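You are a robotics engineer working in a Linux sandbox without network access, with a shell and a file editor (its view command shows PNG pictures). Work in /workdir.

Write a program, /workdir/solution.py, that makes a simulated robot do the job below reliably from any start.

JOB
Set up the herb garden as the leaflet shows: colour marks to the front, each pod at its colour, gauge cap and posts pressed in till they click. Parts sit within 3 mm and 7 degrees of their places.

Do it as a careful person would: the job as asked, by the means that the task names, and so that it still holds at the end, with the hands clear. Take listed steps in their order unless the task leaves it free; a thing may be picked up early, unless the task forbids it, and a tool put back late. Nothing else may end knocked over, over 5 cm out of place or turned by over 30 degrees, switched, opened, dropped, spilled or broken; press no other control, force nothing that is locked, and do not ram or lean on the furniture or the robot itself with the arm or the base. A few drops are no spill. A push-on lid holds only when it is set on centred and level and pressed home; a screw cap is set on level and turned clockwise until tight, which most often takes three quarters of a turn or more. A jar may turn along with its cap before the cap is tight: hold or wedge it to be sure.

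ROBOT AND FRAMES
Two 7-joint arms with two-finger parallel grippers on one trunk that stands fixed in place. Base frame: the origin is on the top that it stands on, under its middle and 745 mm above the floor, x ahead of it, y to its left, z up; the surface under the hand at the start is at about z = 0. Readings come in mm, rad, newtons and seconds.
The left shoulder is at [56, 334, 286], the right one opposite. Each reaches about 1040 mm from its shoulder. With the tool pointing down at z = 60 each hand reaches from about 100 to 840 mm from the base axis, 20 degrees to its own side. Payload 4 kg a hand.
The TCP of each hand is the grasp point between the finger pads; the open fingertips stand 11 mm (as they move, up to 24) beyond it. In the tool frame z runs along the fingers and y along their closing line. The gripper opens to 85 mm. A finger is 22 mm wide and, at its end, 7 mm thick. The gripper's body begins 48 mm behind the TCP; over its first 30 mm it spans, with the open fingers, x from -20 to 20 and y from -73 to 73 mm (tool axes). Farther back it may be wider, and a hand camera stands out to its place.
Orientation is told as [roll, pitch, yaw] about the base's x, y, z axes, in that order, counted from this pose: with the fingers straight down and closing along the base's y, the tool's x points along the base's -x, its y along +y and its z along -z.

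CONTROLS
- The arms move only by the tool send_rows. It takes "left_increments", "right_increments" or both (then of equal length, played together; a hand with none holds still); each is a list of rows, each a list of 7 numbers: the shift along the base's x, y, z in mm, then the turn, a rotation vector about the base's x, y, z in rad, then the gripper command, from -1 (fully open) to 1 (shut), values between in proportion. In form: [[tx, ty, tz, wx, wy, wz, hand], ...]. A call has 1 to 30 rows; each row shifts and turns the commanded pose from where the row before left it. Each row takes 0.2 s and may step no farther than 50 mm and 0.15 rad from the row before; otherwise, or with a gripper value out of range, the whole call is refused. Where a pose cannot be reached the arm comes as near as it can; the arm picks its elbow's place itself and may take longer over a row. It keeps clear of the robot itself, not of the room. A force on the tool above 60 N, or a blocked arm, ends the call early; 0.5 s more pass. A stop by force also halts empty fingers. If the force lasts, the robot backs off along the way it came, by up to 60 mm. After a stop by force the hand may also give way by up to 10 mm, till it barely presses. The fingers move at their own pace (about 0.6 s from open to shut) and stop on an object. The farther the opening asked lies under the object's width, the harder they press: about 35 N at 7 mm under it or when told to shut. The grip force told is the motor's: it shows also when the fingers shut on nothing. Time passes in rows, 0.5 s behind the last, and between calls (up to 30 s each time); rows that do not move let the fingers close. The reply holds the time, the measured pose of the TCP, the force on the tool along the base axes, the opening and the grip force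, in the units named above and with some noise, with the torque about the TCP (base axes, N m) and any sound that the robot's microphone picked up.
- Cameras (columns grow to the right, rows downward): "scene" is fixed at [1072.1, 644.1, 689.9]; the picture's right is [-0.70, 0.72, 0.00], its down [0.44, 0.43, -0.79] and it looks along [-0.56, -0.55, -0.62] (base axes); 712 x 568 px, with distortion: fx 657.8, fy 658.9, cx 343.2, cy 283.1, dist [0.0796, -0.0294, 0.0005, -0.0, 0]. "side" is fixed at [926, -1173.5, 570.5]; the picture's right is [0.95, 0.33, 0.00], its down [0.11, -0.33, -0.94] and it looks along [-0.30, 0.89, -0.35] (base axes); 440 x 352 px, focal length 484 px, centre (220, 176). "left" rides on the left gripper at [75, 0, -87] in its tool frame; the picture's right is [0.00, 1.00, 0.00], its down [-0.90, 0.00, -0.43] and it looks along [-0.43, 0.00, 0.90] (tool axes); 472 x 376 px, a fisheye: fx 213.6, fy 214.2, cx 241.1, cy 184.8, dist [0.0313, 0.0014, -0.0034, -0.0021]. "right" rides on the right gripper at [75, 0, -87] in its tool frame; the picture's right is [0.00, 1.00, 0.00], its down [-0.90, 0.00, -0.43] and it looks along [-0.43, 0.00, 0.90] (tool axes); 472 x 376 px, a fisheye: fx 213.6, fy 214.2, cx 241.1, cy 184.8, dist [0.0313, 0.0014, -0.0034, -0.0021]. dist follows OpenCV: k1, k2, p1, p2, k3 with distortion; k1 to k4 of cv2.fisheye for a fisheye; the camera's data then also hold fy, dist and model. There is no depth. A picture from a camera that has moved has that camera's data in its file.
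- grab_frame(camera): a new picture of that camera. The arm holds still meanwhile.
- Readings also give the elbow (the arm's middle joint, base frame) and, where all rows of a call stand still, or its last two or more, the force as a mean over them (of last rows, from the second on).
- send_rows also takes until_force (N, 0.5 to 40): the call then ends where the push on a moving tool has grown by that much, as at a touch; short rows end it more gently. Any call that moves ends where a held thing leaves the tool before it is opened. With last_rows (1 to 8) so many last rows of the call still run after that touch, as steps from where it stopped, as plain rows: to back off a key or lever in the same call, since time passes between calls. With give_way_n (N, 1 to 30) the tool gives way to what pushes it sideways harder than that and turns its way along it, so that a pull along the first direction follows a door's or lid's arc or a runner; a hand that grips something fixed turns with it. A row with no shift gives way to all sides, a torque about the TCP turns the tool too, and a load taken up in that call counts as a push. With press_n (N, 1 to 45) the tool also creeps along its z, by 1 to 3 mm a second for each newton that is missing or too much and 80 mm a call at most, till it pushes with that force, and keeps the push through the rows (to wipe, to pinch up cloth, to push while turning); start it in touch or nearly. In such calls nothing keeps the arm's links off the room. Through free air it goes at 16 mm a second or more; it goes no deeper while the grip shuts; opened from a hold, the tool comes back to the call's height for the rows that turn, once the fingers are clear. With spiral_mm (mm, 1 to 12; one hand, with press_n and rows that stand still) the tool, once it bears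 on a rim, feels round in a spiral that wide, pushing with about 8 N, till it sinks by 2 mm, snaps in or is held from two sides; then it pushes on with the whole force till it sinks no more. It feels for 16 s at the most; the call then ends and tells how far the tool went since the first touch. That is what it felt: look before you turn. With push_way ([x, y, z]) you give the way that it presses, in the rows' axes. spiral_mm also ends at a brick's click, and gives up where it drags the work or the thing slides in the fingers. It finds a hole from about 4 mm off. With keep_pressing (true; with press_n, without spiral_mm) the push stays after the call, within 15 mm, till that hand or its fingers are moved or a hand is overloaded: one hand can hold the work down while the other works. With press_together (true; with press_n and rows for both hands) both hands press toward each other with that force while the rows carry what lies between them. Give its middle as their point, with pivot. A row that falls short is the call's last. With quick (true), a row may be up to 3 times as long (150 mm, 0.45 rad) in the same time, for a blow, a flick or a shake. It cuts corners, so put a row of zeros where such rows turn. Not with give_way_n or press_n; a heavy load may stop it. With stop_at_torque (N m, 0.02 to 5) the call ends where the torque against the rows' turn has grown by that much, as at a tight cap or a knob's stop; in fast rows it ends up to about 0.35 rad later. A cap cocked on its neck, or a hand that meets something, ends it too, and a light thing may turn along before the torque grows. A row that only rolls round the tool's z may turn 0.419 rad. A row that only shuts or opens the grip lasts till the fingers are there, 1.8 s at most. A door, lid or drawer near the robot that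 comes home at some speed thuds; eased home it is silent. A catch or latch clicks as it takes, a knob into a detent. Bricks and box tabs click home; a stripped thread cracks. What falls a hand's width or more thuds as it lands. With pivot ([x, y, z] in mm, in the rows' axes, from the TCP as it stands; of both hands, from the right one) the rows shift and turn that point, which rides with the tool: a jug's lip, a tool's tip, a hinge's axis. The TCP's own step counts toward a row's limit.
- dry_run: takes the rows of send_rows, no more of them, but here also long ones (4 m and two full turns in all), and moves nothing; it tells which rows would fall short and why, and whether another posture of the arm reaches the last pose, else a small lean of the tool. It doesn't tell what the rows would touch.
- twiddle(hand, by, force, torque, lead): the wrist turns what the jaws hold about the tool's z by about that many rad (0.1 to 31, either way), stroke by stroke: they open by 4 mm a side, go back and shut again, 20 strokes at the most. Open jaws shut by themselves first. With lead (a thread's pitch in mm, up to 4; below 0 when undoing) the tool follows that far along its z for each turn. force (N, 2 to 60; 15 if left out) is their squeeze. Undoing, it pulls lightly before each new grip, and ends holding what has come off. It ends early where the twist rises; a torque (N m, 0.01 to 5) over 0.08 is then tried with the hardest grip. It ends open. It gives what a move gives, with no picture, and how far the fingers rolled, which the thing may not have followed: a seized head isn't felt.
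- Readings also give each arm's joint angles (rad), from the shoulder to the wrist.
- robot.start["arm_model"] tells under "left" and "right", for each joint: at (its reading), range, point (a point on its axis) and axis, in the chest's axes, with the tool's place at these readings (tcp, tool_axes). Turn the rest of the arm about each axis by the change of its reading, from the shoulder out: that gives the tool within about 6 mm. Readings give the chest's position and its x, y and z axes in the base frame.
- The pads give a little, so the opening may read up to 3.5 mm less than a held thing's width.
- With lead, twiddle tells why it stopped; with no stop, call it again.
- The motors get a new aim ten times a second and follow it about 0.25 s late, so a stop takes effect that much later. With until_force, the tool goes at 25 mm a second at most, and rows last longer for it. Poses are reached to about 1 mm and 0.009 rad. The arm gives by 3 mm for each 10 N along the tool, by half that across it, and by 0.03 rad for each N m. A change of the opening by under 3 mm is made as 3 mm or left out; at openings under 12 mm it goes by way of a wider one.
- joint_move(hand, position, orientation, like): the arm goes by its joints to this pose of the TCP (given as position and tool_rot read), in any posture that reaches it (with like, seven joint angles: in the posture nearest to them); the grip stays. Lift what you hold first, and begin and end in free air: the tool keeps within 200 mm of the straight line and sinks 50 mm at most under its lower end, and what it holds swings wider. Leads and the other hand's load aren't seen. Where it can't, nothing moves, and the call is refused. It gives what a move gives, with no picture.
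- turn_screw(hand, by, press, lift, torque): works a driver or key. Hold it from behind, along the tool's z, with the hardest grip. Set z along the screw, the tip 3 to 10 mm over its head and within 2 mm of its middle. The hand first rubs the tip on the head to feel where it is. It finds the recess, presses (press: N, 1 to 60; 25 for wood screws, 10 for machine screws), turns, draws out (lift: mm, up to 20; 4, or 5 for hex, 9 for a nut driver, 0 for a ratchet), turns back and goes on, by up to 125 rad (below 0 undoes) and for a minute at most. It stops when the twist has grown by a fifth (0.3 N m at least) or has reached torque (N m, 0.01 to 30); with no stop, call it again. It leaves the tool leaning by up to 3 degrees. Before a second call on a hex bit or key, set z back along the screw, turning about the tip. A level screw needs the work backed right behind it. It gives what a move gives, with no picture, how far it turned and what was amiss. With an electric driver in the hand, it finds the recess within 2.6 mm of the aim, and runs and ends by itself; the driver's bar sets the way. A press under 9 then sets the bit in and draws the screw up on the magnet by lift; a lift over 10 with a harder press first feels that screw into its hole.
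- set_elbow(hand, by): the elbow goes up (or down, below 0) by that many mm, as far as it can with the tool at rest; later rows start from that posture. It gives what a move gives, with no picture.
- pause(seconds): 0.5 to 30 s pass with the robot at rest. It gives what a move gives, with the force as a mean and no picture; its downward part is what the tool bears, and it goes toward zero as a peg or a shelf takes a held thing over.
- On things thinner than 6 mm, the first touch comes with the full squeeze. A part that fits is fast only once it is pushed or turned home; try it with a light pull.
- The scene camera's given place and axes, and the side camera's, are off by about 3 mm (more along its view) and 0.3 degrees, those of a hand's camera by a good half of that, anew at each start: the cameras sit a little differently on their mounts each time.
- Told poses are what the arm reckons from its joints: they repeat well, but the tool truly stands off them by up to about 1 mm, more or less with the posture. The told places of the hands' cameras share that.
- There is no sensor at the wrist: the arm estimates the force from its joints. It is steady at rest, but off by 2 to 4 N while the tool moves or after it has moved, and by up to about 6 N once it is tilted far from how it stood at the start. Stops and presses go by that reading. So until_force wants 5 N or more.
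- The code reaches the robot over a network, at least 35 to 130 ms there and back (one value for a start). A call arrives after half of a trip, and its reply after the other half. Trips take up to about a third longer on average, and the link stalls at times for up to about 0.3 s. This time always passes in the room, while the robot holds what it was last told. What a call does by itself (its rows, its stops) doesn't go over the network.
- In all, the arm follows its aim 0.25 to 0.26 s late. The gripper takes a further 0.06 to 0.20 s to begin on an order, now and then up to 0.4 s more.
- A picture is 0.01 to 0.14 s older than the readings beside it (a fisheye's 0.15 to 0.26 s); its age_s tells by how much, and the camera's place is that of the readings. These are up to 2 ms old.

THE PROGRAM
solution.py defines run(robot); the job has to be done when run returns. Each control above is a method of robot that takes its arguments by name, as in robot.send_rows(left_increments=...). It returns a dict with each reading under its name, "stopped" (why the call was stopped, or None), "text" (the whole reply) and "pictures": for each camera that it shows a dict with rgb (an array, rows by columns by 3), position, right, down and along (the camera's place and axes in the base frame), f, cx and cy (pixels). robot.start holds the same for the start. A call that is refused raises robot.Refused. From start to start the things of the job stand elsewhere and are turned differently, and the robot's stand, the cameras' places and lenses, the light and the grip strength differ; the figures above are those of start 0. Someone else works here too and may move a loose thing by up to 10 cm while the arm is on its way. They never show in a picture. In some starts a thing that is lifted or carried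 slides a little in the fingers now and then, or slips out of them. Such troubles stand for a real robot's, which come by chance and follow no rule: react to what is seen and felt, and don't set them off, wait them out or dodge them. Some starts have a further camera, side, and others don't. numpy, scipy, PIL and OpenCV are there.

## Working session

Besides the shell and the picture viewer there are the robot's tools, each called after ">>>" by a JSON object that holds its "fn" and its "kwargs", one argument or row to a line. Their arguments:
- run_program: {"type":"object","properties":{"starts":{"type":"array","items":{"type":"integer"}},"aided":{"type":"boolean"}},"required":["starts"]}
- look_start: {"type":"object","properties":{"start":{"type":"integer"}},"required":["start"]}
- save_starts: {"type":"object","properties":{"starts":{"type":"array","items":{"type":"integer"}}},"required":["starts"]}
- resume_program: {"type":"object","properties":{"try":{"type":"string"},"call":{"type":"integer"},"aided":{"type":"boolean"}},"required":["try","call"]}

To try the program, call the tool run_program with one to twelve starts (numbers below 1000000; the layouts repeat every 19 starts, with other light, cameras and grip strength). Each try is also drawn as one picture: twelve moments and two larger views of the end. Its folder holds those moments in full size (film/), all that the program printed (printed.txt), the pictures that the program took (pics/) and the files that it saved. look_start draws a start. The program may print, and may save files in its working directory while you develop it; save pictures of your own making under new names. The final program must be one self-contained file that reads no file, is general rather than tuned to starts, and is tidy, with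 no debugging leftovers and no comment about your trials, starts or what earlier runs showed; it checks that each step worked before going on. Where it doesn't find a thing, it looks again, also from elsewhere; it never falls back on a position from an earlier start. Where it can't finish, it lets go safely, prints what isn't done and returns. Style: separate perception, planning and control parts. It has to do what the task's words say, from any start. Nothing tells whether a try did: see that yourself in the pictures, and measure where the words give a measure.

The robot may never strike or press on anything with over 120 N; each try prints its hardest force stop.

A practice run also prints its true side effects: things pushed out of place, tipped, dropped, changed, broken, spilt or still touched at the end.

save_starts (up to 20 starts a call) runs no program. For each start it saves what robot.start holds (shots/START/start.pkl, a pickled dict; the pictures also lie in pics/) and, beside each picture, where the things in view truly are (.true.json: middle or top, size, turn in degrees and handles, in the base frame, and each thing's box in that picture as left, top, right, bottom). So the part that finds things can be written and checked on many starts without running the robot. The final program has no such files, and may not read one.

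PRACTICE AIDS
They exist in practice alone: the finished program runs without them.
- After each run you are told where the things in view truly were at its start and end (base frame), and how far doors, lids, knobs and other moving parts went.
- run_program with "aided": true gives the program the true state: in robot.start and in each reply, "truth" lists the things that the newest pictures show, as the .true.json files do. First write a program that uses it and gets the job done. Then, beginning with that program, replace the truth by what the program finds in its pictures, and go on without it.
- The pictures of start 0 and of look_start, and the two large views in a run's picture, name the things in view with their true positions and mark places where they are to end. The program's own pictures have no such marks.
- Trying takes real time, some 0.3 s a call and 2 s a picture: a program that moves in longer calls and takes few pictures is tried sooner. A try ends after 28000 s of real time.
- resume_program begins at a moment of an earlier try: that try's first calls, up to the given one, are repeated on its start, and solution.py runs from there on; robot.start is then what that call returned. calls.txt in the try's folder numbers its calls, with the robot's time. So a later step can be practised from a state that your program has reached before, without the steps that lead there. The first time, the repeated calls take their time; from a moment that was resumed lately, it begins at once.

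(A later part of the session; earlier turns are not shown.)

```bash
cd /workdir && cat src/70_control.py src/50_scene.py
```

```text
# ---------------------------------------------------------------------------
# Control
# ---------------------------------------------------------------------------

ROWS_PER_CALL = 30
TOUCH_FORCE = 8.0
MAX_PUSH = 54.0
SIDEWAYS_GIVE = 0.15    # mm for each N


class Setback(Exception):
    """A step did not go as planned; it may be tried again after a new look."""


class NoWay(Setback):
    """The arm has no clear way to where it should go, and has not moved."""


class Link:
    """The robot's controls, with a record of what its microphone has picked up."""

    def __init__(self, robot):
        self.robot, self.start, self.heard = robot, robot.start, []

    def call(self, control, **arguments):
        try:
            reply = getattr(self.robot, control)(**arguments)
        except self.robot.Refused as refusal:
            raise Setback(f"{control} was refused: {refusal}") from refusal
        if reply.get("heard"):
            self.heard.append(str(reply["heard"]))
        return reply

    def snaps(self):
        return sum("snap" in sound or "click" in sound for sound in self.heard)

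    def thuds(self):
        return sum("thud" in sound for sound in self.heard)


class Arm:
    """One arm with its gripper. `pose` is the measured pose of the TCP and `aim` the commanded one."""

    def __init__(self, link, name):
        self.link, self.name = link, name
        self.linkage = Linkage(link.start, name)
        self.read(link.start)
        self.aim, self.asked = self.pose, FULL_OPENING
        self.home, self.home_joints = self.pose, self.joints

    def read(self, reply):
        rotation = Rotation.from_euler("xyz", reply[self.name + "_tool_rot"]).as_matrix() @ FINGERS_DOWN
        self.pose = make_pose(reply[self.name + "_position"], rotation)
        self.opening = reply[self.name + "_opening"]
        self.force = np.array(reply.get(self.name + "_mean force", reply[self.name + "_wrist_force"]), float)
        self.joints = list(reply[self.name + "_joint angles"])
        self.twist = self.linkage.twist_sign * self.joints[6]

    def grips(self, width):
        """Whether something of about that width keeps the jaws from shutting as far as asked."""
        return max(self.asked + 0.9, width - 4) < self.opening < width + 3

    def rows(self, poses):
        grip = float(np.clip(1 - 2 * self.asked / FULL_OPENING, -1, 1))
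        return [[*map(float, (last - first)[:3, 3]), *map(float, turn_between(first, last)), grip]
                for first, last in zip([self.aim, *poses], poses)]

    def send(self, poses, **options):
        """Plays one row for each pose; gives the last reply."""
        for index in range(0, len(poses), ROWS_PER_CALL):
            part = list(poses[index:index + ROWS_PER_CALL])
            reply = self.link.call("send_rows", **{self.name + "_increments": self.rows(part)}, **options)
            self.read(reply)
            if reply["stopped"] or "press_n" in options:
                self.aim = make_pose(self.pose[:3, 3], self.aim[:3, :3])
                break
            self.aim = part[-1]
        return reply

    def way(self, corners, shift, angle):
        """Poses from the aim through the corners, gentle at both ends of each leg."""
        poses, first, near = [], self.aim, self.twist
        for last in corners:
            count = int(np.ceil(self.linkage.steps(first, last, shift, angle, near)))
            sizes = np.r_[0.5, np.ones(max(count - 1, 0)), 0.5]
            poses += list(self.linkage.line(first, last, np.cumsum(sizes) / sizes.sum(), near))
            first, near = last, self.linkage.twist(last, near if count < 3 else 0.0)
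        return poses

    def resync(self):
        if np.linalg.norm((self.aim - self.pose)[:3, 3]) > 2.5:
            self.aim = make_pose(self.pose[:3, 3], self.aim[:3, :3])
        if np.linalg.norm(turn_between(self.aim, self.pose)) > 0.016:
            self.aim = make_pose(self.aim[:3, 3], self.pose[:3, :3])

    def can_follow(self, corners):
        poses = self.way(corners, 400, 0.8)
        return "fall short" not in self.link.call("dry_run", **{self.name + "_increments": self.rows(poses)})["text"]

    def travel(self, corners, shift=45.0, angle=0.14):
        self.resync()
        poses = self.way(corners, shift, angle)
        reply = self.send(poses + poses[-1:])
        if reply["stopped"]:
            raise Setback(f"the {self.name} arm was stopped on its way")
        if np.linalg.norm((self.pose - corners[-1])[:3, 3]) > 6 or np.linalg.norm(turn_between(self.pose, corners[-1])) > 0.05:
            self.aim = self.pose
            raise Setback(f"the {self.name} arm fell short")

    def wound_up(self):
        """Whether one of the joints that roll the arm's links is near its end."""
        return np.abs(self.joints[0:5:2]).max() > 2.6

    def unwind(self):
        """Goes back to the first pose and posture, by the joints."""
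        start = self.link.start
        self.read(self.link.call("joint_move", hand=self.name, position=list(start[self.name + "_position"]),
                                 orientation=list(start[self.name + "_tool_rot"]), like=self.home_joints))
        self.aim = self.pose

    def shift(self, offset, step=15.0, **options):
        count = int(np.linalg.norm(offset) / step) + 1
        return self.send([shifted(self.aim, offset * (index + 1) / count) for index in range(count)], **options)

    def lower(self, depth, force=TOUCH_FORCE):
        """Goes down by `depth` or till it touches; tells whether it touched."""
        return bool(self.shift(-UP * depth, 5.0, until_force=force)["stopped"])

    def wiggle(self, force, width):
        """Feels round for the way in while it pushes down."""
        self.send([self.aim] * 3, press_n=force, push_way=[0, 0, -1], spiral_mm=width)

    def press_till_snap(self):
        """Pushes down harder and harder, giving way sideways, till something snaps, and eases off; tells whether it did."""
        start, snaps, level = self.aim, self.link.snaps(), self.pose[2, 3]
        for _ in range(12):
            if self.link.snaps() > snaps or self.force[2] > MAX_PUSH - 3 or self.pose[2, 3] < level - 10:
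                break
            push = UP * np.clip(0.3 * (MAX_PUSH - self.force[2]), 2, 7)
            if self.shift(SIDEWAYS_GIVE * self.force * [1, 1, 0] * (self.force[2] > TOUCH_FORCE) - push, 3.0)["stopped"]:
                break
        self.shift((start - self.aim)[:3, 3] + UP * 3, 8.0)
        return self.link.snaps() > snaps

    def set_opening(self, opening):
        self.asked = min(opening, FULL_OPENING)
        return self.send([self.aim])

    def settle(self, goal, probes, tolerance, tries=5):
        """Corrects the aim till the probes (points in the tool frame) are where the goal puts them."""
        for attempt in range(tries + 1):
            misses = transform(goal, probes) - transform(self.pose, probes)
            miss = np.linalg.norm(misses[:, :2], axis=1).max()
            if miss < tolerance * (1 + 0.15 * attempt) or attempt == tries:
                return miss
            rotation = turn_between(self.pose, goal)
            spread = np.linalg.norm((misses - misses.mean(0))[:, :2], axis=1).max()
            if np.linalg.norm(rotation) < 0.012:
                rotation = rotation * UP * (spread > tolerance / 2)
            lever = transform(self.pose, probes).mean(0) - self.pose[:3, 3]
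            offset = (misses.mean(0) - np.cross(rotation, lever)) * (1.0 if miss > 2 else 0.7)
            target = make_pose(self.aim[:3, 3] + offset, turn(rotation) @ self.aim[:3, :3])
            self.send(self.way([target], 15, 0.08))


class Cameras:
    """Takes pictures, with the robot masked out and the mounts as far as they are calibrated."""

    def __init__(self, link, arms):
        self.link, self.arms = link, arms
        pictures = link.start["pictures"]
        self.fixed = [name for name in pictures if name not in arms]
        self.mounts = {name: np.eye(4) for name in pictures}
        self.in_tool = {name: inverse(arm.pose) @ told_pose(pictures[name]) for name, arm in arms.items()}
        self.woods = {}
        self.first_views = [self.view(name, picture) for name, picture in pictures.items()]

    def view(self, name, picture):
        view = View(picture, self.mounts[name])
        for arm in self.arms.values():
            balls = hand_balls(arm.opening)
            if arm.name == name:
                arm.pose = view.told @ inverse(self.in_tool[name])
            if arm.name == name or name in self.fixed:
                balls = balls[balls[:, 2] < -70]
                for block in hand_blocks(arm.opening):
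                    view.hide(transform(arm.pose, block), 1 if name in self.fixed else 2)
            if arm.name != name:
                view.hide_balls(ball_centres(arm.pose, balls), balls[:, 3])
        if name not in self.woods:
            self.woods[name] = wood_colour(view, np.mean([arm.pose[:3, 3] for arm in self.arms.values()], 0))
        view.wood = self.woods[name]
        return view

    def take(self, name):
        return self.view(name, self.link.call("grab_frame", camera=name)["pictures"][name])

    def take_pair(self, arm):
        """A picture from the hand and one from the side."""
        return [self.take(name) for name in [arm.name] + self.fixed[:1]]


# ---------------------------------------------------------------------------
# Perception: what is where
# ---------------------------------------------------------------------------

@dataclass
class Kind:
    """A sort of part: how it looks from above and from the side, at what heights it may stand, and how many there are."""
    shape: Shape
    pattern: list
    bands: tuple = ()
    floors: tuple = (TRAY_FLOOR,)
    count: int = 1


KINDS = {"deck": Kind(DECK, DECK_PATTERN, floors=(12.0, 2.0)),
         "lamp": Kind(LAMP, LAMP_PATTERN, floors=(18.0, 4.0)),
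         **{colour + " pod": Kind(POD, pod_pattern(colour), ((colour, 47, 47),)) for colour in POD_COLOURS},
         "basket": Kind(BASKET, BASKET_PATTERN, (("dark", 6, 38),), count=4),
         "dome": Kind(DOME, DOME_PATTERN, (("grey", 8, 34),), count=4),
         "cap": Kind(CAP, CAP_PATTERN, (("grey", 6, 32), ("orange", 43, 43))),
         "float": Kind(FLOAT, FLOAT_PATTERN, (("grey", 6, 62), ("orange", 76, 88))),
         "post": Kind(POST, POST_PATTERN, (("grey", 26, 160),), count=2)}
MIN_COLOUR, MIN_EDGES, MIN_BELIEF = 0.4, 0.2, 0.14
PLAIN_EDGES = 0.5       # an outline as clear as this bears out a known part whatever its colour
FALLEN_ODDS = 0.85      # of two accounts of a part, the one in which it stands is preferred
MOUNT_FREEDOM = (2.0, 2.0, 2.0, 0.004, 0.004, 0.004)
FIXED_MOUNT_FREEDOM = (3.0, 3.0, 5.0, 0.005, 0.005, 0.005)


@dataclass
class Sighting:
    pose: np.ndarray
    colour: float
    edges: float

    @property
    def belief(self):
        both = self.colour * self.edges
        return both if self.colour > MIN_COLOUR and self.edges > MIN_EDGES and both > MIN_BELIEF else 0.0


def around(point, span):
    return tuple((centre - span, centre + span) for centre in point[:2])


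class Scene:
    """The tank, the leaflet, the parts that are installed, and the loose parts as far as they are found."""

    def __init__(self):
        self.tank = self.leaflet = None
        self.loose, self.installed = [], []

    def bodies(self, *but):
        return [body for body in [self.tank, self.leaflet, *self.installed, *self.loose] if body and body not in but]

    def missing(self):
        names = [body.name for body in self.loose + self.installed]
        return [name for name, kind in KINDS.items() if names.count(name) < kind.count]

    def install(self, part):
        self.loose.remove(part)
        self.installed.append(part)
        if part.shape is DECK:
            self.tank.shape = GARDEN

    def find_leaflet(self, views):
        for score, foot in scan(views, leaflet_pattern(), 0, turning=True, count=1, cell=6.0):
            if score > MIN_COLOUR:
                board = foot @ turned([np.pi / 2 - LEAFLET_LEAN, 0, 0]) @ level_pose(0, 152, 0)
                self.leaflet = Body("leaflet", LEAFLET, board)
        return self.leaflet is not None

    def find_tank(self, views, area=WORK_AREA):
        """Finds the tank; of its two ways round it keeps the one nearer to that known so far."""
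        shape, results = self.tank.shape if self.tank else TANK, []
        for colour, pose in scan(views, TANK_PATTERN, 0, area, turning=True, count=3):
            if self.tank and pose[:3, 0] @ self.tank.pose[:3, 0] < 0:
                pose = pose @ level_pose(0, 0, 0, np.pi)
            pose = slide_to_edges(TANK, pose, views, 12, 3)[1]
            fit = fit_shape(TANK, pose, views, (6, 6, 0.5, 0.002, 0.002, 0.04), reaches=(8, 5, 3, 2, 1.5))
            results.append((colour * fit.support, fit.pose))
        score, pose = max(results, key=lambda result: result[0], default=(0, None))
        if score > 0.1:
            self.tank = self.tank or Body("tank", shape, pose)
            self.tank.pose = pose
        return score > 0.1

    def calibrate(self, views):
        """Fits the tank and the mount of one hand's camera to pictures taken with the hand turned several ways."""
        fit = fit_shape(self.tank.shape, self.tank.pose, views, (6, 6, 0.3, 0.002, 0.002, 0.02), self.installed,
                        reaches=(6, 4, 3, 2, 1.5, 1.5), mount_freedom=MOUNT_FREEDOM)
        if fit.support < 0.5:
            return None
        self.tank.pose = fit.pose
        return inverse(views[0].told) @ views[0].pose

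    def calibrate_fixed(self, view):
        """The mount of a fixed camera that makes it see the tank where the hands see it."""
        before = view.pose
        fit = fit_shape(self.tank.shape, self.tank.pose, [view], np.full(6, 1e-6), self.installed,
                        reaches=(6, 4, 3, 2, 1.5), mount_freedom=FIXED_MOUNT_FREEDOM)
        if fit.support < 0.4 or fit.count < 60:
            view.pose = before
        return inverse(view.told) @ view.pose

    def find_front(self, views):
        """Turns the tank's frame so that the wall with the green stripe is its front.

        Gives the evidence of the front wall and of the back wall: above 0 for a stripe, below for none, 0 if unseen.
        """
        stripes = []
        for side in (-1, 1):
            wall = transform(self.tank.pose, lattice(np.arange(-80, 81, 4), (56 * side,), np.arange(20, 51, 1.5)))
            normal, seen = self.tank.pose[:3, 1] * side, []
            for view in views:
                sight, pixels = view.eye - wall.mean(0), view.project(wall)
                shown = view.shows(pixels)
                for body in self.bodies(self.tank):
                    shown[shown] = ~body.hides(wall[shown], view.eye)
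                if unit(sight) @ normal > 0.2 and shown.mean() > 0.5 and view.focal[0] * (sight @ normal) / (sight @ sight) > 0.2:
                    red = view.at(view.log_colours(), pixels[shown])[:, 1]
                    seen.append(np.median(red) - np.percentile(red, 6))
            stripes.append(max(seen, default=np.nan))
        evidence = np.nan_to_num(np.array(stripes) - 0.06)
        if evidence[1] > evidence[0]:
            self.tank.pose = self.tank.pose @ level_pose(0, 0, 0, np.pi)
        return evidence.max(), evidence.min()

    def search(self, views, area, anyhow=False):
        """Adds the missing parts that the views show within the area; with `anyhow`, fallen ones too."""
        for name in self.missing():
            kind, others = KINDS[name], self.bodies()
            masked = [view.without([body for body in others if not body.shape.round]) for view in views]
            if kind.shape is POST:
                poses = edge_scan(POST, level_pose(0, 0, TRAY_FLOOR), views, area, others, 12)
            else:
                poses = [pose for floor in kind.floors for colour, pose in
                         scan(masked, kind.pattern, floor, area, not kind.shape.round, 2 * kind.count + 2) if colour > MIN_COLOUR]
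            found = [self.examine(kind, pose, views, masked, others) for pose in poses]
            if anyhow and kind.shape is DECK:
                poses = scan_for_fallen_deck(views, area, others)
                found += [self.examine(kind, pose, views, views, others) for pose in poses]
            if anyhow and kind.shape.round:
                poses = scan_for_fallen(kind.shape, kind.bands, views, [view.without(others) for view in views], area, others)
                found += [self.examine(kind, pose, views, masked, others) for pose in poses]
            for sighting in sorted(found, key=lambda sighting: -sighting.belief):
                body = Body(name, kind.shape, sighting.pose)
                if sighting.belief > 0 and name in self.missing() and not self.collides(body):
                    self.loose.append(body)

    @staticmethod
    def examine(kind, pose, views, masked, others):
        """Fits a kind of part near a pose; tells how far the views bear it out."""
        shape, pattern, lean = kind.shape, kind.pattern, 0.0
        freedom, reaches, frame = (5, 5, 6, 0.05, 0.05, 0.04), (6, 4, 3, 2, 1.5), None
        if shape.round:
            foot = circle(shape.width / 2 + 12, 0, *transform(pose, shape.middle)[:2])
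            on_wood = np.nansum(seen_colour(views, "wood", foot)) > 0.6 * len(foot)
            lean, place = shape.nearest_rest(pose, 0 if on_wood else TRAY_FLOOR)
            pose, freedom, reaches = place @ shape.resting(lean), (3, 3, 0.4, 0.01, 0.01, 1e-6), (3, 2, 1.5)
        pose = slide_to_edges(shape, pose, views, 12, 2, others)[1]
        if lean == shape.lying:
            freedom, reaches, frame = (3, 3, 1, 0.03, 0.03, 0.15), (4, 3, 2, 1.5), make_pose(transform(pose, shape.middle))
        pose = fit_shape(shape, pose, views, freedom, others, frame, reaches).pose
        edges = slide_to_edges(shape, pose, views, 1, 1, others)[0]
        if not lean:
            return Sighting(pose, pattern_score(masked, pattern, pose), edges)
        place = shape.nearest_rest(pose, place[2, 3])[1]
        return Sighting(pose, FALLEN_ODDS * pattern_score(masked, fallen_pattern(shape, kind.bands, lean), place), edges)

    def collides(self, body):
        """Whether the body would be inside another; the deck may reach into the open tank."""
        core = transform(body.pose, (body.shape.vertices[::6] + body.shape.middle) / 2)
        return any(min(other.distance(core).min(), other.distance(body.middle)) < 0 for other in self.bodies(body)
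                   if not (body.shape is DECK and other is self.tank))

    def free_places(self, views, part, count=6):
        """Places on the bare top, near the tank but not beyond it, with room to set a part down."""
        middle = self.tank.pose[:3, 3] * [1, 1, 0]
        spots = middle + lattice(np.arange(-240, 241, 30), np.arange(-240, 241, 30), (0,))
        room = np.min([body.distance(spots + UP * 20) for body in self.bodies(part)], axis=0)
        bare = np.nan_to_num(seen_colour(views, "wood", spots[:, None] + disc(36, 0))).mean(1) > 0.75
        usable = bare & (room > 45) & (np.linalg.norm(spots, axis=1) < np.linalg.norm(middle) + 70)
        merit = np.minimum(room, 90) - 0.1 * np.linalg.norm(spots - part.middle, axis=1)
        chosen = []
        for spot in spots[usable][np.argsort(-merit[usable])]:
            if all(np.linalg.norm(spot - other) > 70 for other in chosen):
                chosen.append(spot)
        return [make_pose(spot) for spot in chosen[:count]]

    def mark_colours(self, deck, views):
        """The colours of the deck's marks, in the order of its holes."""
        seen = np.array([[np.nanmean(seen_colour(views, colour, transform(deck.pose, slab(24, 6, 8, x, MARK_Y))))
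                          for colour in POD_COLOURS] for x in HOLE_XS])
        order = max(permutations(range(4)), key=lambda order: np.nan_to_num(seen[range(4), order]).sum())
        return [POD_COLOURS[index] for index in order]

    def refine(self, part, views):
        """Fits a loose part to close views; tells whether it is still about where it was."""
        kind, others = KINDS[part.name], self.bodies(part)
        sighting = self.examine(kind, part.pose, views, views, others)
        there = sighting.belief > 0 or sighting.edges > PLAIN_EDGES
        if there:
            part.pose = sighting.pose
        return there

    def confirm(self, views):
        """Fits the loose parts that the views show well, and forgets those that are no longer there."""
        for part in [part for part in self.loose if part.parent is None]:
            others = self.bodies(part)
            showing = [view for view in views if np.linalg.norm(view.eye - part.middle) < 2.2 * view.focal[0]
                       and Outline(part.shape, part.pose, view, others).share > 0.6]
            if len(showing) >= 2 and not self.refine(part, showing):
                self.loose.remove(part)

    def track_garden(self, views, x=0.0):
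        """Fits the tank, with the deck if that is in, to views of the place `x` along it; tells whether it is there."""
        shape, pose = self.tank.shape, levelled(self.tank.pose, 0)
        others = [body for body in self.bodies(self.tank) if body not in self.installed or body.shape is not DECK]
        pushed = slide_to_edges(shape, pose, views, 16, 2, others)[1]
        pushed = fit_shape(shape, pushed, views, (4, 4, 0.3, 0.001, 0.001, 0.04), others, reaches=(8, 6, 4, 3)).pose
        fits = [fit_shape(shape, start, views, (2, 2, 0.5, 0.002, 0.002, 0.01), others,
                          start @ level_pose(x, 0, TANK_HEIGHT), reaches=(5, 3, 2, 1.5, 1.5))
                for start in (pose, levelled(pushed, 0))]
        fit = fits[int(fits[1].support > fits[0].support + 0.03)]
        if fit.support < 0.45 or fit.weakest < 0.35:
            return False
        self.tank.pose = fit.pose
        return True

    @staticmethod
    def track_held(part, views, tool):
        """Fits a part in the jaws to the hand's view and to others.

        It has stayed, sunk straight down, or slid and turned between the pads; the simpler account is preferred.
        """
        shape, across = DOME_SHELL if part.shape is DOME else part.shape, unit(np.cross(tool[:3, 1], UP))
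        pads = make_pose(transform(tool, UP * 14), np.c_[across, tool[:3, 1], np.cross(across, tool[:3, 1])])

        def fitted(pose, seen_in, sideways, downward, tilt):
            freedom = (sideways, 1.0, downward, 0.003, tilt, 1e-6 if shape.round else 0.02)
            return fit_shape(shape, pose, seen_in, freedom, (), pads, (2.5, 1.5, 1.5))

        def judged(pose, oddness):
            fits = [fitted(pose, views[:1], 0.4, 0.5, 0.006)]
            fits += [fit_shape(shape, fits[0].pose, [view], (1, 1, 1, 1e-6, 1e-6, 1e-6), reaches=(1.5, 1.5))
                     for view in views[1:]]
            return np.mean([(fit.support + fit.weakest) / 2 for fit in fits if fit.count > 12] or [0]) - oddness, fits[0].pose

        accounts = [judged(part.pose, 0)]
        accounts += [judged(fitted(shifted(part.pose, -UP * drop), views, 0.2, 2, 0.004).pose, 0.12)
                     for drop in (-5, 3, 6, 9, 12, 15, 18)]
        slides, trials = lattice(np.arange(-9, 10), (0,), np.arange(-9, 19)) @ tool[:3, :3].T, []
        for tilt in np.linspace(-1, 1, 15) * min(0.3, 28 / shape.radius):
            pose = pads @ turned([0, tilt, 0]) @ inverse(pads) @ accounts[0][1]
            outlines = [Outline(shape, pose, view, spacing=2) for view in views]
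            scores = np.mean([outline.score(slides, 0.6) / max(len(outline.points), 20) for outline in outlines], 0)
            scores -= 0.002 * np.linalg.norm(slides, axis=1) + 0.2 * abs(tilt)
            trials.append((scores.max(), shifted(pose, slides[np.argmax(scores)])))
        accounts += [judged(fitted(pose, views, 1.5, 1.5, 0.015).pose, 0.22)
                     for _, pose in sorted(trials, key=lambda trial: -trial[0])[:4]]
        score, pose = max(accounts, key=lambda account: account[0])
        if score > 0.2:
            part.pose = pose
        return score

    def seated(self, part, views):
        """Whether the views show an installed part at its place, by its outline and by its colour."""
        others = [body for body in self.bodies(part) if body.shape is not DECK
                  and (body.shape is GARDEN or part.distance(body.middle + UP * body.shape.height * 0.45) > 0)]
        top = transform(part.pose, UP * part.shape.height)
        freedom = (0.4, 0.4, 3, 0.02, 0.02, 1e-6 if part.shape.round else 0.003)
        others = [] if part.shape is DECK else others
        pose = fit_shape(part.shape, part.pose, views, freedom, others, make_pose(top), reaches=(5, 3, 2, 1.5)).pose
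        edges = [slide_to_edges(part.shape, pose, [view], 1, 1, others)[0] for view in views]
        edges = np.mean([score for score in edges if np.isfinite(score)] or [0])
        if edges < MIN_EDGES or lean_of(pose) > 0.06 or abs(transform(pose, UP * part.shape.height) - top)[2] > 6:
            return False
        if part.shape is DOME:
            return colour_share(views, "dark", transform(part.pose, BASKET_RIM_IN_DOME), others) < 0.04
        if part.shape is POD or part.shape is CAP:
            colour, _, points = KINDS[part.name].pattern[0]
            return colour_share(views, colour, transform(part.pose, points), others) > 0.45
        return part.shape is not BASKET or edges > 0.3

    def uncovered(self, part):
        """Whether no small part has been put in or over this one."""
        return not any(other.shape.round and np.linalg.norm((other.middle - part.middle)[:2]) < 10
                       for other in self.installed[self.installed.index(part) + 1:])
```

```bash
cd /workdir && cat src/80_job.py
```

```text
# ---------------------------------------------------------------------------
# The job
# ---------------------------------------------------------------------------

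@dataclass
class Seat:
    """A part's place in the tank's frame."""
    name: str
    x: float
    z: float
    entry: float            # from this far above its place the part may meet what it goes into
    play: float             # it is aimed to within this
    slack: float            # it is in when it stops no farther than this above its place
    clicks: bool = False
    part: Body = None       # once one has been set there
    doubt: str = None


def leaflet_steps(colours):
    return ([Seat("deck", 0, LEDGE_HEIGHT, 8, 0.5, 2), Seat("float", 0, 6, 80, 0.7, 5), Seat("cap", 0, 70, 30, 0.5, 5, True)]
            + [Seat("basket", x, 38, 32, 1.0, 4) for x in HOLE_XS]
            + [Seat(colour + " pod", x, 41, 43, 1.0, 4) for x, colour in zip(HOLE_XS, colours)]
            + [Seat("dome", x, 70, 24, 0.6, 6) for x in HOLE_XS]
            + [Seat("post", x, 51.5, 19, 0.5, 6, True) for x in POST_XS] + [Seat("lamp", 0, 215, 12, 0.5, 3)])


ATTEMPTS = 6
SURVEY_HEIGHT = 370.0
HOVER = 20.0            # a part is brought this far over what it may meet
FOUR_LOOKS = ((30, -70), (30, 70), (-130, 110), (-130, -110))
TWO_LOOKS = ((20, -60), (-20, 60))
UNSEEN = Body("unseen", Shape([Box(900, 1700, 0, 185)], round=False), level_pose(550, 0, 0))


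class Job:
    def __init__(self, robot):
        self.link = Link(robot)
        self.arms = {name: Arm(self.link, name) for name in ("left", "right")}
        self.linkages = {name: arm.linkage for name, arm in self.arms.items()}
        self.cameras = Cameras(self.link, self.arms)
        self.scene = Scene()
        self.calibrated = set()
        self.searching = True   # then unknown things may stand anywhere
        self.held = None
        self.rest = None        # where the held part can be put down
        self.failed_grasps = []
        self.suspect = None     # where something was last found amiss
        self.seats, self.thuds_explained = [], 0

    # -- moving

    def obstacles(self, *but):
        return self.scene.bodies(self.held, *but) + [UNSEEN] * self.searching

    def balls(self, arm):
        if self.held and self.held.parent is arm:
            return with_load(hand_balls(arm.opening), self.held.shape, self.held.local)
        return np.vstack([hand_balls(opening) for opening in {round(arm.opening), round(arm.asked)}])

    def go(self, arm, goals):
        """Takes the hand to the first of the goals that it has a clear way to, and gives that goal."""
        for goal in goals[:6]:
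            route = plan_route(arm.linkage, arm.pose, goal, self.balls(arm), self.obstacles(), arm.twist)
            if route is None:
                continue
            self.make_room(arm, route)
            if arm.can_follow(route):
                arm.travel(route)
                return goal
        raise NoWay(f"the {arm.name} arm has no clear way")

    def make_room(self, arm, route):
        idle = next(other for other in self.arms.values() if other is not arm)
        poses = np.array(arm.way(route, 80, 0.5))
        busy = np.concatenate([ball_centres(poses, self.balls(arm)[::5]), arm.linkage.links(poses)[:, 6:]], 1)
        self.park(idle, busy.reshape(-1, 3))

    def park(self, arm, busy):
        parking = plan_parking(arm.linkage, arm.pose, busy, self.obstacles())
        if parking is not None and np.linalg.norm((parking - arm.pose)[:3, 3]) > 10:
            arm.travel(plan_route(arm.linkage, arm.pose, parking, self.balls(arm), self.obstacles(), arm.twist) or [parking])

    def withdraw(self, arm, least=0.0):
        """Raises the hand straight up till it is clear, even if it opens fully."""
        balls = np.vstack([self.balls(arm), hand_balls(FULL_OPENING)])
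        arm.resync()
        rise = plan_withdrawal(arm.linkage, arm.pose, least, balls, self.scene.bodies(self.held))
        if rise > 0:
            arm.shift(UP * rise)

    # -- looking

    def nearest_arm(self, point):
        return min(self.arms.values(), key=lambda arm: np.linalg.norm((arm.linkage.shoulder - point)[:2]))

    def look_at(self, arm, target, height=SURVEY_HEIGHT, twist=None):
        eye = self.cameras.in_tool[arm.name][:3, 3]
        if not (self.held and self.held.parent is arm):
            arm.asked = FULL_OPENING
        self.go(arm, plan_vantages(arm.linkage, arm.pose, eye, target, height, self.obstacles(), twist))
        return self.cameras.take(arm.name)

    def calibrate(self, arm):
        target = self.scene.tank.pose[:3, 3]
        twists = np.array([-1.7, 0.0, 1.7]) * (1 if arm.twist < 0 else -1)
        views = [self.look_at(arm, target, 310, twist) for twist in twists]
        mount = self.scene.calibrate(views)
        if mount is None:
            raise Setback("the tank is not where it was")
        self.cameras.mounts[arm.name] = mount
        self.calibrated.add(arm.name)
        return views

    def look_round(self, spot, offsets, height=SURVEY_HEIGHT):
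        """Views of a spot from a fixed camera, and from those of the offsets that the nearest hand can get to."""
        arm, views = self.nearest_arm(spot), []
        if arm.name not in self.calibrated:
            self.calibrate(arm)
        ahead = unit((spot - arm.linkage.shoulder) * [1, 1, 0])
        for along, across in offsets:
            with suppress(NoWay):
                view = self.look_at(arm, spot + along * ahead + across * np.cross(UP, ahead), height, 0.0)
                views.append(view)
        return views + [self.cameras.take(name) for name in self.cameras.fixed[:1]]

    def survey(self, spot, offsets=FOUR_LOOKS):
        """Looks at a spot from several sides, checks the parts known there and adds the missing ones."""
        views = self.look_round(spot * [1, 1, 0], offsets)
        if len(views) > 2:
            self.scene.confirm(views)
            self.scene.search(views, around(spot, 270), anyhow=bool(self.seats))
        return views

    def sweep(self):
        """Surveys all round the tank till no part is missing."""
        middle = self.scene.tank.pose[:3, 3]
        spots = [spot for spot in middle + lattice((-130, 130), (-520, -260, 0, 260, 520), (0,))
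                 if 300 < np.linalg.norm((spot - self.nearest_arm(spot).linkage.shoulder)[:2]) < 780]
        known = np.array([body.middle for body in self.scene.bodies(self.scene.leaflet)])
        for spot in sorted(spots, key=lambda spot: np.linalg.norm(known - spot, axis=1).min()):
            if self.scene.missing():
                self.survey(spot)

    def find_tank(self):
        """Makes sure of the tank's place: near where it was if it is known, else wherever it is."""
        scene, cameras = self.scene, self.cameras
        if scene.tank is None:
            views = cameras.first_views
            for y in (0, -300, 300):
                if scene.find_tank(views):
                    return
                views = [self.look_at(self.nearest_arm([480, y, 0]), np.array([480, y, 0])), cameras.take(cameras.fixed[0])]
            if not scene.find_tank(views):
                raise Setback("the tank is not to be seen")
            return
        middle = scene.tank.pose[:3, 3]
        arm = self.nearest_arm(middle)
        if self.held and self.held.parent is arm:
            arm = next(other for other in self.arms.values() if other is not arm)
        views = [self.look_at(arm, middle), cameras.take(cameras.fixed[0])]
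        if not scene.track_garden(views) and not (scene.find_tank(views, around(middle, 320)) and scene.track_garden(views)):
            raise Setback("the tank is not to be seen")

    def prepare(self):
        """Finds the tank, its front, the kit and the order of the colours."""
        scene, cameras = self.scene, self.cameras
        scene.find_leaflet(cameras.first_views)
        if scene.tank is None:
            self.find_tank()
        middle = scene.tank.pose[:3, 3]
        views = self.calibrate(self.nearest_arm(middle))
        for name in cameras.fixed:
            views.append(cameras.take(name))
            cameras.mounts[name] = scene.calibrate_fixed(views[-1])
        masked = [view.without(scene.bodies()) for view in views]
        pods = [pose[:3, 3] for colour in POD_COLOURS for _, pose in scan(masked, pod_pattern(colour), TRAY_FLOOR, count=1)]
        for _, pose in scan(masked, DECK_PATTERN, 12, turning=True, count=1):
            views += self.survey(pose[:3, 3], TWO_LOOKS)
        if pods:
            views += self.survey(np.median(pods, 0))
        self.sweep()
        for spot in transform(scene.tank.pose, lattice((0,), (-210, 210), (0,))):
            if scene.find_front(views)[0] < 0.02:
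                views.append(self.look_at(self.nearest_arm(spot), spot, 280))
        front, back = scene.find_front(views)
        if front - back < 0.03:
            raise Setback("the tank's front is not to be seen")
        decks = [body for body in scene.loose if body.shape is DECK]
        if not decks:
            raise Setback("the deck is not to be seen")
        colours = scene.mark_colours(decks[0], views)
        self.seats, self.searching = leaflet_steps(colours), False

    # -- taking and setting down

    def goal(self, seat):
        return self.scene.tank.pose @ level_pose(seat.x, 0, seat.z)

    def choose(self, transfers, entry):
        """The best of the transfers that has a clear route, or None; grasps like those that failed come late."""
        def cost(transfer):
            grasp = transfer.part.pose @ transfer.grip
            failures = sum(np.linalg.norm((grasp - failed)[:3, 3]) < 20 and np.linalg.norm(turn_between(grasp, failed)) < 0.5
                           for failed in self.failed_grasps)
            return transfer.cost + 2 * failures + 0.5 * (transfer.hand not in self.calibrated)

        for transfer in sorted(transfers, key=cost)[:30]:
            part = transfer.part
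            balls = with_load(hand_balls(part.shape.width), part.shape, inverse(transfer.grip))
            hover = shifted(transfer.goal @ transfer.grip, UP * (entry + 8))
            if plan_route(self.linkages[transfer.hand], part.pose @ transfer.grip, hover, balls, self.obstacles(part)):
                return transfer
        return None

    def fetch(self, seat):
        """Takes up a part for the seat; one that has fallen over is first stood up, if it has to be."""
        parts = [part for part in self.scene.loose if part.name == seat.name]
        for _ in range(4):
            transfers = [plan_transfers(self.linkages, part, self.goal(seat), seat.entry, self.obstacles(part)) for part in parts]
            transfer = self.choose(sum(transfers, []), seat.entry)
            if transfer:
                self.pick(transfer)
                return
            if not any(self.turn_up(part) for part in parts if part.fallen):
                break
        raise Setback(f"there is no way to bring a {seat.name}" if parts else f"no {seat.name} is to be seen")

    def turn_up(self, part):
        """Sets a fallen part down a step nearer to standing; tells whether there was a way."""
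        views = self.look_round((part.middle + self.scene.tank.middle) / 2, TWO_LOOKS)
        places = [level_pose(*part.middle[:2], TRAY_FLOOR / 2)] + self.scene.free_places(views[:-1], part)
        transfer = self.choose(plan_stopovers(self.linkages, part, places, self.obstacles(part)), 17)
        if transfer:
            self.pick(transfer)
            self.rest = transfer.goal
            self.put_down()
        return transfer is not None

    def sight(self, arm, part, views):
        """Adds the hand's picture to the views and fits the part to them."""
        views.append(self.cameras.take(arm.name))
        if not self.scene.refine(part, views):
            self.scene.loose.remove(part)
            raise Setback(f"the {part.name} is not where it was")

    def approach(self, arm, part, grip):
        """Looks at the part closely and brings the open fingers over it; gives the pose in which to grasp it."""
        views, arm.asked = [], FULL_OPENING
        if lean_of(part.pose) < 0.3:
            eye = self.cameras.in_tool[arm.name][:3, 3]
            self.go(arm, plan_overlooks(arm.linkage, part.pose @ grip, eye, part, self.obstacles()))
        else:
            views = self.look_round(part.middle, TWO_LOOKS, 200)[:-1]
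            self.look_at(arm, part.middle, 170)
        self.sight(arm, part, views)
        rise = UP * (grip_depth(part.pose @ grip, part) + 18)
        arm.asked = min(part.shape.width + APPROACH_ROOM, FULL_OPENING)
        self.go(arm, [shifted(part.pose @ grip, rise)])
        self.sight(arm, part, views)
        grasp = (levelled(part.pose, part.pose[2, 3]) if part.shape.round and not part.fallen else part.pose) @ grip
        arm.settle(shifted(grasp, rise), [[0, 0, 0]], 1.5, 1)
        return grasp

    def pick(self, transfer):
        arm, part, shape = self.arms[transfer.hand], transfer.part, transfer.part.shape
        if arm.name not in self.calibrated:
            self.calibrate(arm)
        self.suspect = part.middle
        self.failed_grasps.append(part.pose @ transfer.grip)
        grasp = self.approach(arm, part, transfer.grip)
        if arm.lower(arm.pose[2, 3] - grasp[2, 3]) and arm.pose[2, 3] > grasp[2, 3] + 2:
            raise Setback(f"the fingers met something beside the {part.name}")
        arm.settle(grasp, [[0, 0, 0]], 1.8, 1)
        arm.set_opening(shape.width - shape.squeeze)
        if not arm.grips(shape.width):
            arm.set_opening(shape.width + APPROACH_ROOM)
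            raise Setback(f"the fingers missed the {part.name}")
        self.held, self.rest = part, part.pose
        part.attach(arm)
        part.local = between_jaws(shape, part.local, inverse(transfer.grip))
        arm.shift(UP * 25, 9)
        self.check_hold()
        self.failed_grasps.pop()

    def check_hold(self):
        if not self.held.parent.grips(self.held.shape.width):
            raise Setback(f"the {self.held.name} slipped out of the fingers")

    def release(self, parent=None):
        part, arm, self.held = self.held, self.held.parent, None
        arm.set_opening(part.shape.width + RELEASE_ROOM)
        part.attach(parent)
        self.withdraw(arm, grip_depth(arm.pose, part) + 22)

    def look_at_held(self):
        self.check_hold()
        arm = self.held.parent
        views = self.cameras.take_pair(arm)
        self.scene.track_held(self.held, views, arm.pose)
        return views

    def bring(self, seat):
        """Takes the held part over its place and looks at both; gives its goal in the tank's frame."""
        scene, part, arm = self.scene, self.held, self.held.parent
        goal = plan_setting(arm.linkage, arm.pose, part.shape, inverse(part.local), self.goal(seat), seat.entry,
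                            seat.slack - 1, self.obstacles())
        if goal is None:
            self.put_down()
            raise Setback(f"the {part.name} cannot be set down as it is held")
        goal, self.suspect = inverse(scene.tank.pose) @ goal, None
        tops = [body.local[2, 3] + body.shape.height for body in scene.installed if abs(body.local[0, 3] - seat.x) < 160]
        rises = max([seat.entry + HOVER] + [top + 14 - seat.z for top in tops]), seat.entry + HOVER, seat.entry + 10
        hovers = [self.tool_above(goal, rise) for rise in rises]
        if part.shape is LAMP:
            hovers = [shifted(hovers[0], scene.tank.pose[:3, 1] * aside) for aside in (-120, 120, -90, 90)]
        self.go(arm, hovers)
        if not scene.track_garden(self.look_at_held()[:1], seat.x):
            raise Setback("the tank is not where it was")
        if part.shape is LAMP:
            self.go(arm, [self.tool_above(goal, rise) for rise in rises])
            self.look_at_held()
        return goal

    def tool_above(self, goal, rise):
        return shifted(self.scene.tank.pose @ goal @ inverse(self.held.local), UP * rise)

    def insert(self, seat, goal):
        """Lowers the held part into its place; tells whether it went in."""
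        part, arm = self.held, self.held.parent

        def height():
            return (inverse(self.scene.tank.pose) @ part.pose)[2, 3] - seat.z

        ends = [[0, 0, 0]] if part.shape.round else [[-140, 0, 0], [140, 0, 0]]
        arm.settle(self.tool_above(goal, seat.entry + 5), transform(part.local, ends), seat.play)
        self.check_hold()
        arm.lower(height() + 2 + 3 * seat.clicks, 5.0 if part.shape is DOME else TOUCH_FORCE)
        if height() > seat.slack:
            self.look_at_held()
        if height() > seat.slack:
            arm.wiggle(10, 4)
        if height() > seat.slack:
            self.look_at_held()
        self.check_hold()
        return height() <= seat.slack

    def place(self, seat):
        scene, part, arm = self.scene, self.held, self.held.parent
        for _ in range(2):
            goal = self.bring(seat)
            if self.insert(seat, goal):
                break
            self.withdraw(arm, 20)
        else:
            self.put_down()
            raise Setback(f"the {part.name} does not go in")
        self.release(scene.tank)
        part.local = goal
        scene.install(part)
        seat.part = part
        return arm

    def put_down(self):
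        """Sets the held part down at its resting place."""
        part, arm = self.held, self.held.parent
        goal = plan_setting(arm.linkage, arm.pose, part.shape, inverse(part.local), self.rest, 0, 5, self.obstacles())
        tool = (self.rest if goal is None else goal) @ inverse(part.local)
        self.go(arm, [shifted(tool, UP * 25)])
        arm.settle(shifted(tool, UP * 22), [part.local[:3, 3]], 0.7)
        arm.lower(28)
        self.release()
        if part.shape.round:
            lean, place = part.shape.nearest_rest(part.pose, TRAY_FLOOR / 2)
            part.pose = place @ part.shape.resting(lean)

    def click(self, arm, seat):
        """Presses on the part's top with the shut fingers; tells whether it snapped home."""
        self.scene.track_garden([self.cameras.take(arm.name)], seat.x)
        top = transform(seat.part.pose, UP * seat.part.shape.height)
        presses = plan_presses(arm.linkage, arm.pose, top, self.obstacles(seat.part))
        arm.set_opening(0)
        over = self.go(arm, [shifted(press, UP * 12) for press in presses])
        arm.settle(over, [UP * tip_depth(0)], 1.0, 2)
        arm.lower(17)
        snapped = arm.press_till_snap()
        self.withdraw(arm, 25)
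        return snapped

    def verify(self, seat, views):
        """Checks that the part is at its place, if need be from other sides; if it is not, searches for it."""
        scene, part = self.scene, seat.part
        if scene.seated(part, views):
            return
        views = self.look_round(part.middle, TWO_LOOKS, 220)
        scene.track_garden(views[:-1], seat.x)
        if scene.seated(part, views):
            return
        scene.installed.remove(part)
        self.survey(part.middle)
        if part.name not in scene.missing():
            seat.part = None
            raise Setback(f"the {part.name} did not stay at its place")
        scene.installed.append(part)
        seat.doubt = "is not plainly seen at its place"

    def review(self):
        """Looks whether the small parts that are in have stayed in."""
        thuds = self.link.thuds()
        for side in (-1, 1):
            seats = [seat for seat in self.seats if seat.part and seat.part.shape.round and not seat.clicks
                     and np.copysign(1, seat.x) == side and self.scene.uncovered(seat.part)]
            if seats:
                views = self.look_round(transform(self.scene.tank.pose, [80 * side, 0, 100]), [(0, 0)], 240)
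                self.scene.track_garden(views[:-1], 80 * side)
            for seat in seats:
                self.verify(seat, views)
        self.thuds_explained = thuds

    def install(self, seat):
        if self.held is None:
            self.fetch(seat)
        snaps = self.link.snaps()
        arm = self.place(seat)
        seat.doubt = None
        if seat.clicks:
            if self.link.snaps() > snaps or any(self.click(arm, seat) for _ in range(3)):
                return
            seat.doubt = "was not heard to click"
        views = self.cameras.take_pair(arm)
        self.scene.track_garden(views[:1], seat.x)
        self.verify(seat, views)

    def open_seats(self):
        return [seat for seat in self.seats if seat.part is None]

    def advance(self):
        """Does the first step of the leaflet that is not done."""
        for seat in self.open_seats()[:1]:
            if self.held is None and (self.link.thuds() > self.thuds_explained or seat is self.seats[-1]):
                self.review()
            self.install(seat)

    # -- going on after setbacks

    def unwind(self, arm):
        """Gives an arm its first posture back, high above everything."""
        arm.shift(UP * max(arm.home[2, 3] - arm.pose[2, 3], 0), 40)
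        self.make_room(arm, [arm.home])
        if arm.pose[2, 3] > arm.home[2, 3] - 40:
            arm.unwind()

    def recover(self):
        """Frees the hands and looks again at whatever may have changed."""
        if self.held and not self.held.parent.grips(self.held.shape.width):
            self.suspect = self.held.middle
            self.scene.loose.remove(self.held)
            self.held = None
        for arm in self.arms.values():
            self.withdraw(arm)
            if arm.wound_up() and not (self.held and self.held.parent is arm):
                self.unwind(arm)
        self.searching = True
        try:
            with suppress(Setback):
                self.find_tank()
            if self.seats and self.held is None:
                if self.suspect is not None:
                    self.survey(self.suspect)
                self.sweep()
        finally:
            self.searching = not self.seats

    def persist(self, step):
        """Tries a step till it works, with a new look after each setback; tells whether it did."""
        for attempt in range(ATTEMPTS):
            try:
                if attempt:
                    self.recover()
                step()
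                return True
            except Setback as setback:
                print(f"Setback: {setback}.")
        return False

    def work(self):
        if self.seats or self.persist(self.prepare):
            for _ in range(2 * len(self.seats)):
                if not self.open_seats() or not self.persist(self.advance):
                    break

    def finish(self):
        """Puts down what is held and takes both hands away from the garden."""
        try:
            if self.held and self.held.parent.grips(self.held.shape.width):
                self.put_down()
            for arm in self.arms.values():
                self.withdraw(arm)
                if self.scene.tank:
                    self.park(arm, transform(self.scene.tank.pose, lattice((-150, 0, 150), (0,), (70, 230))))
        except Setback as setback:
            print(f"Setback while leaving: {setback}.")

    def report(self):
        lines = [f"Not sure: the {seat.name} {seat.doubt}." for seat in self.seats if seat.part and seat.doubt]
        undone = [seat.name for seat in self.open_seats()] if self.seats else ["everything"]
        if undone:
            lines.append("Not done: " + ", ".join(undone) + ".")
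        print("\n".join(lines) or "The herb garden is set up.")


def run(robot):
    job = Job(robot)
    job.work()
    job.finish()
    job.report()
```

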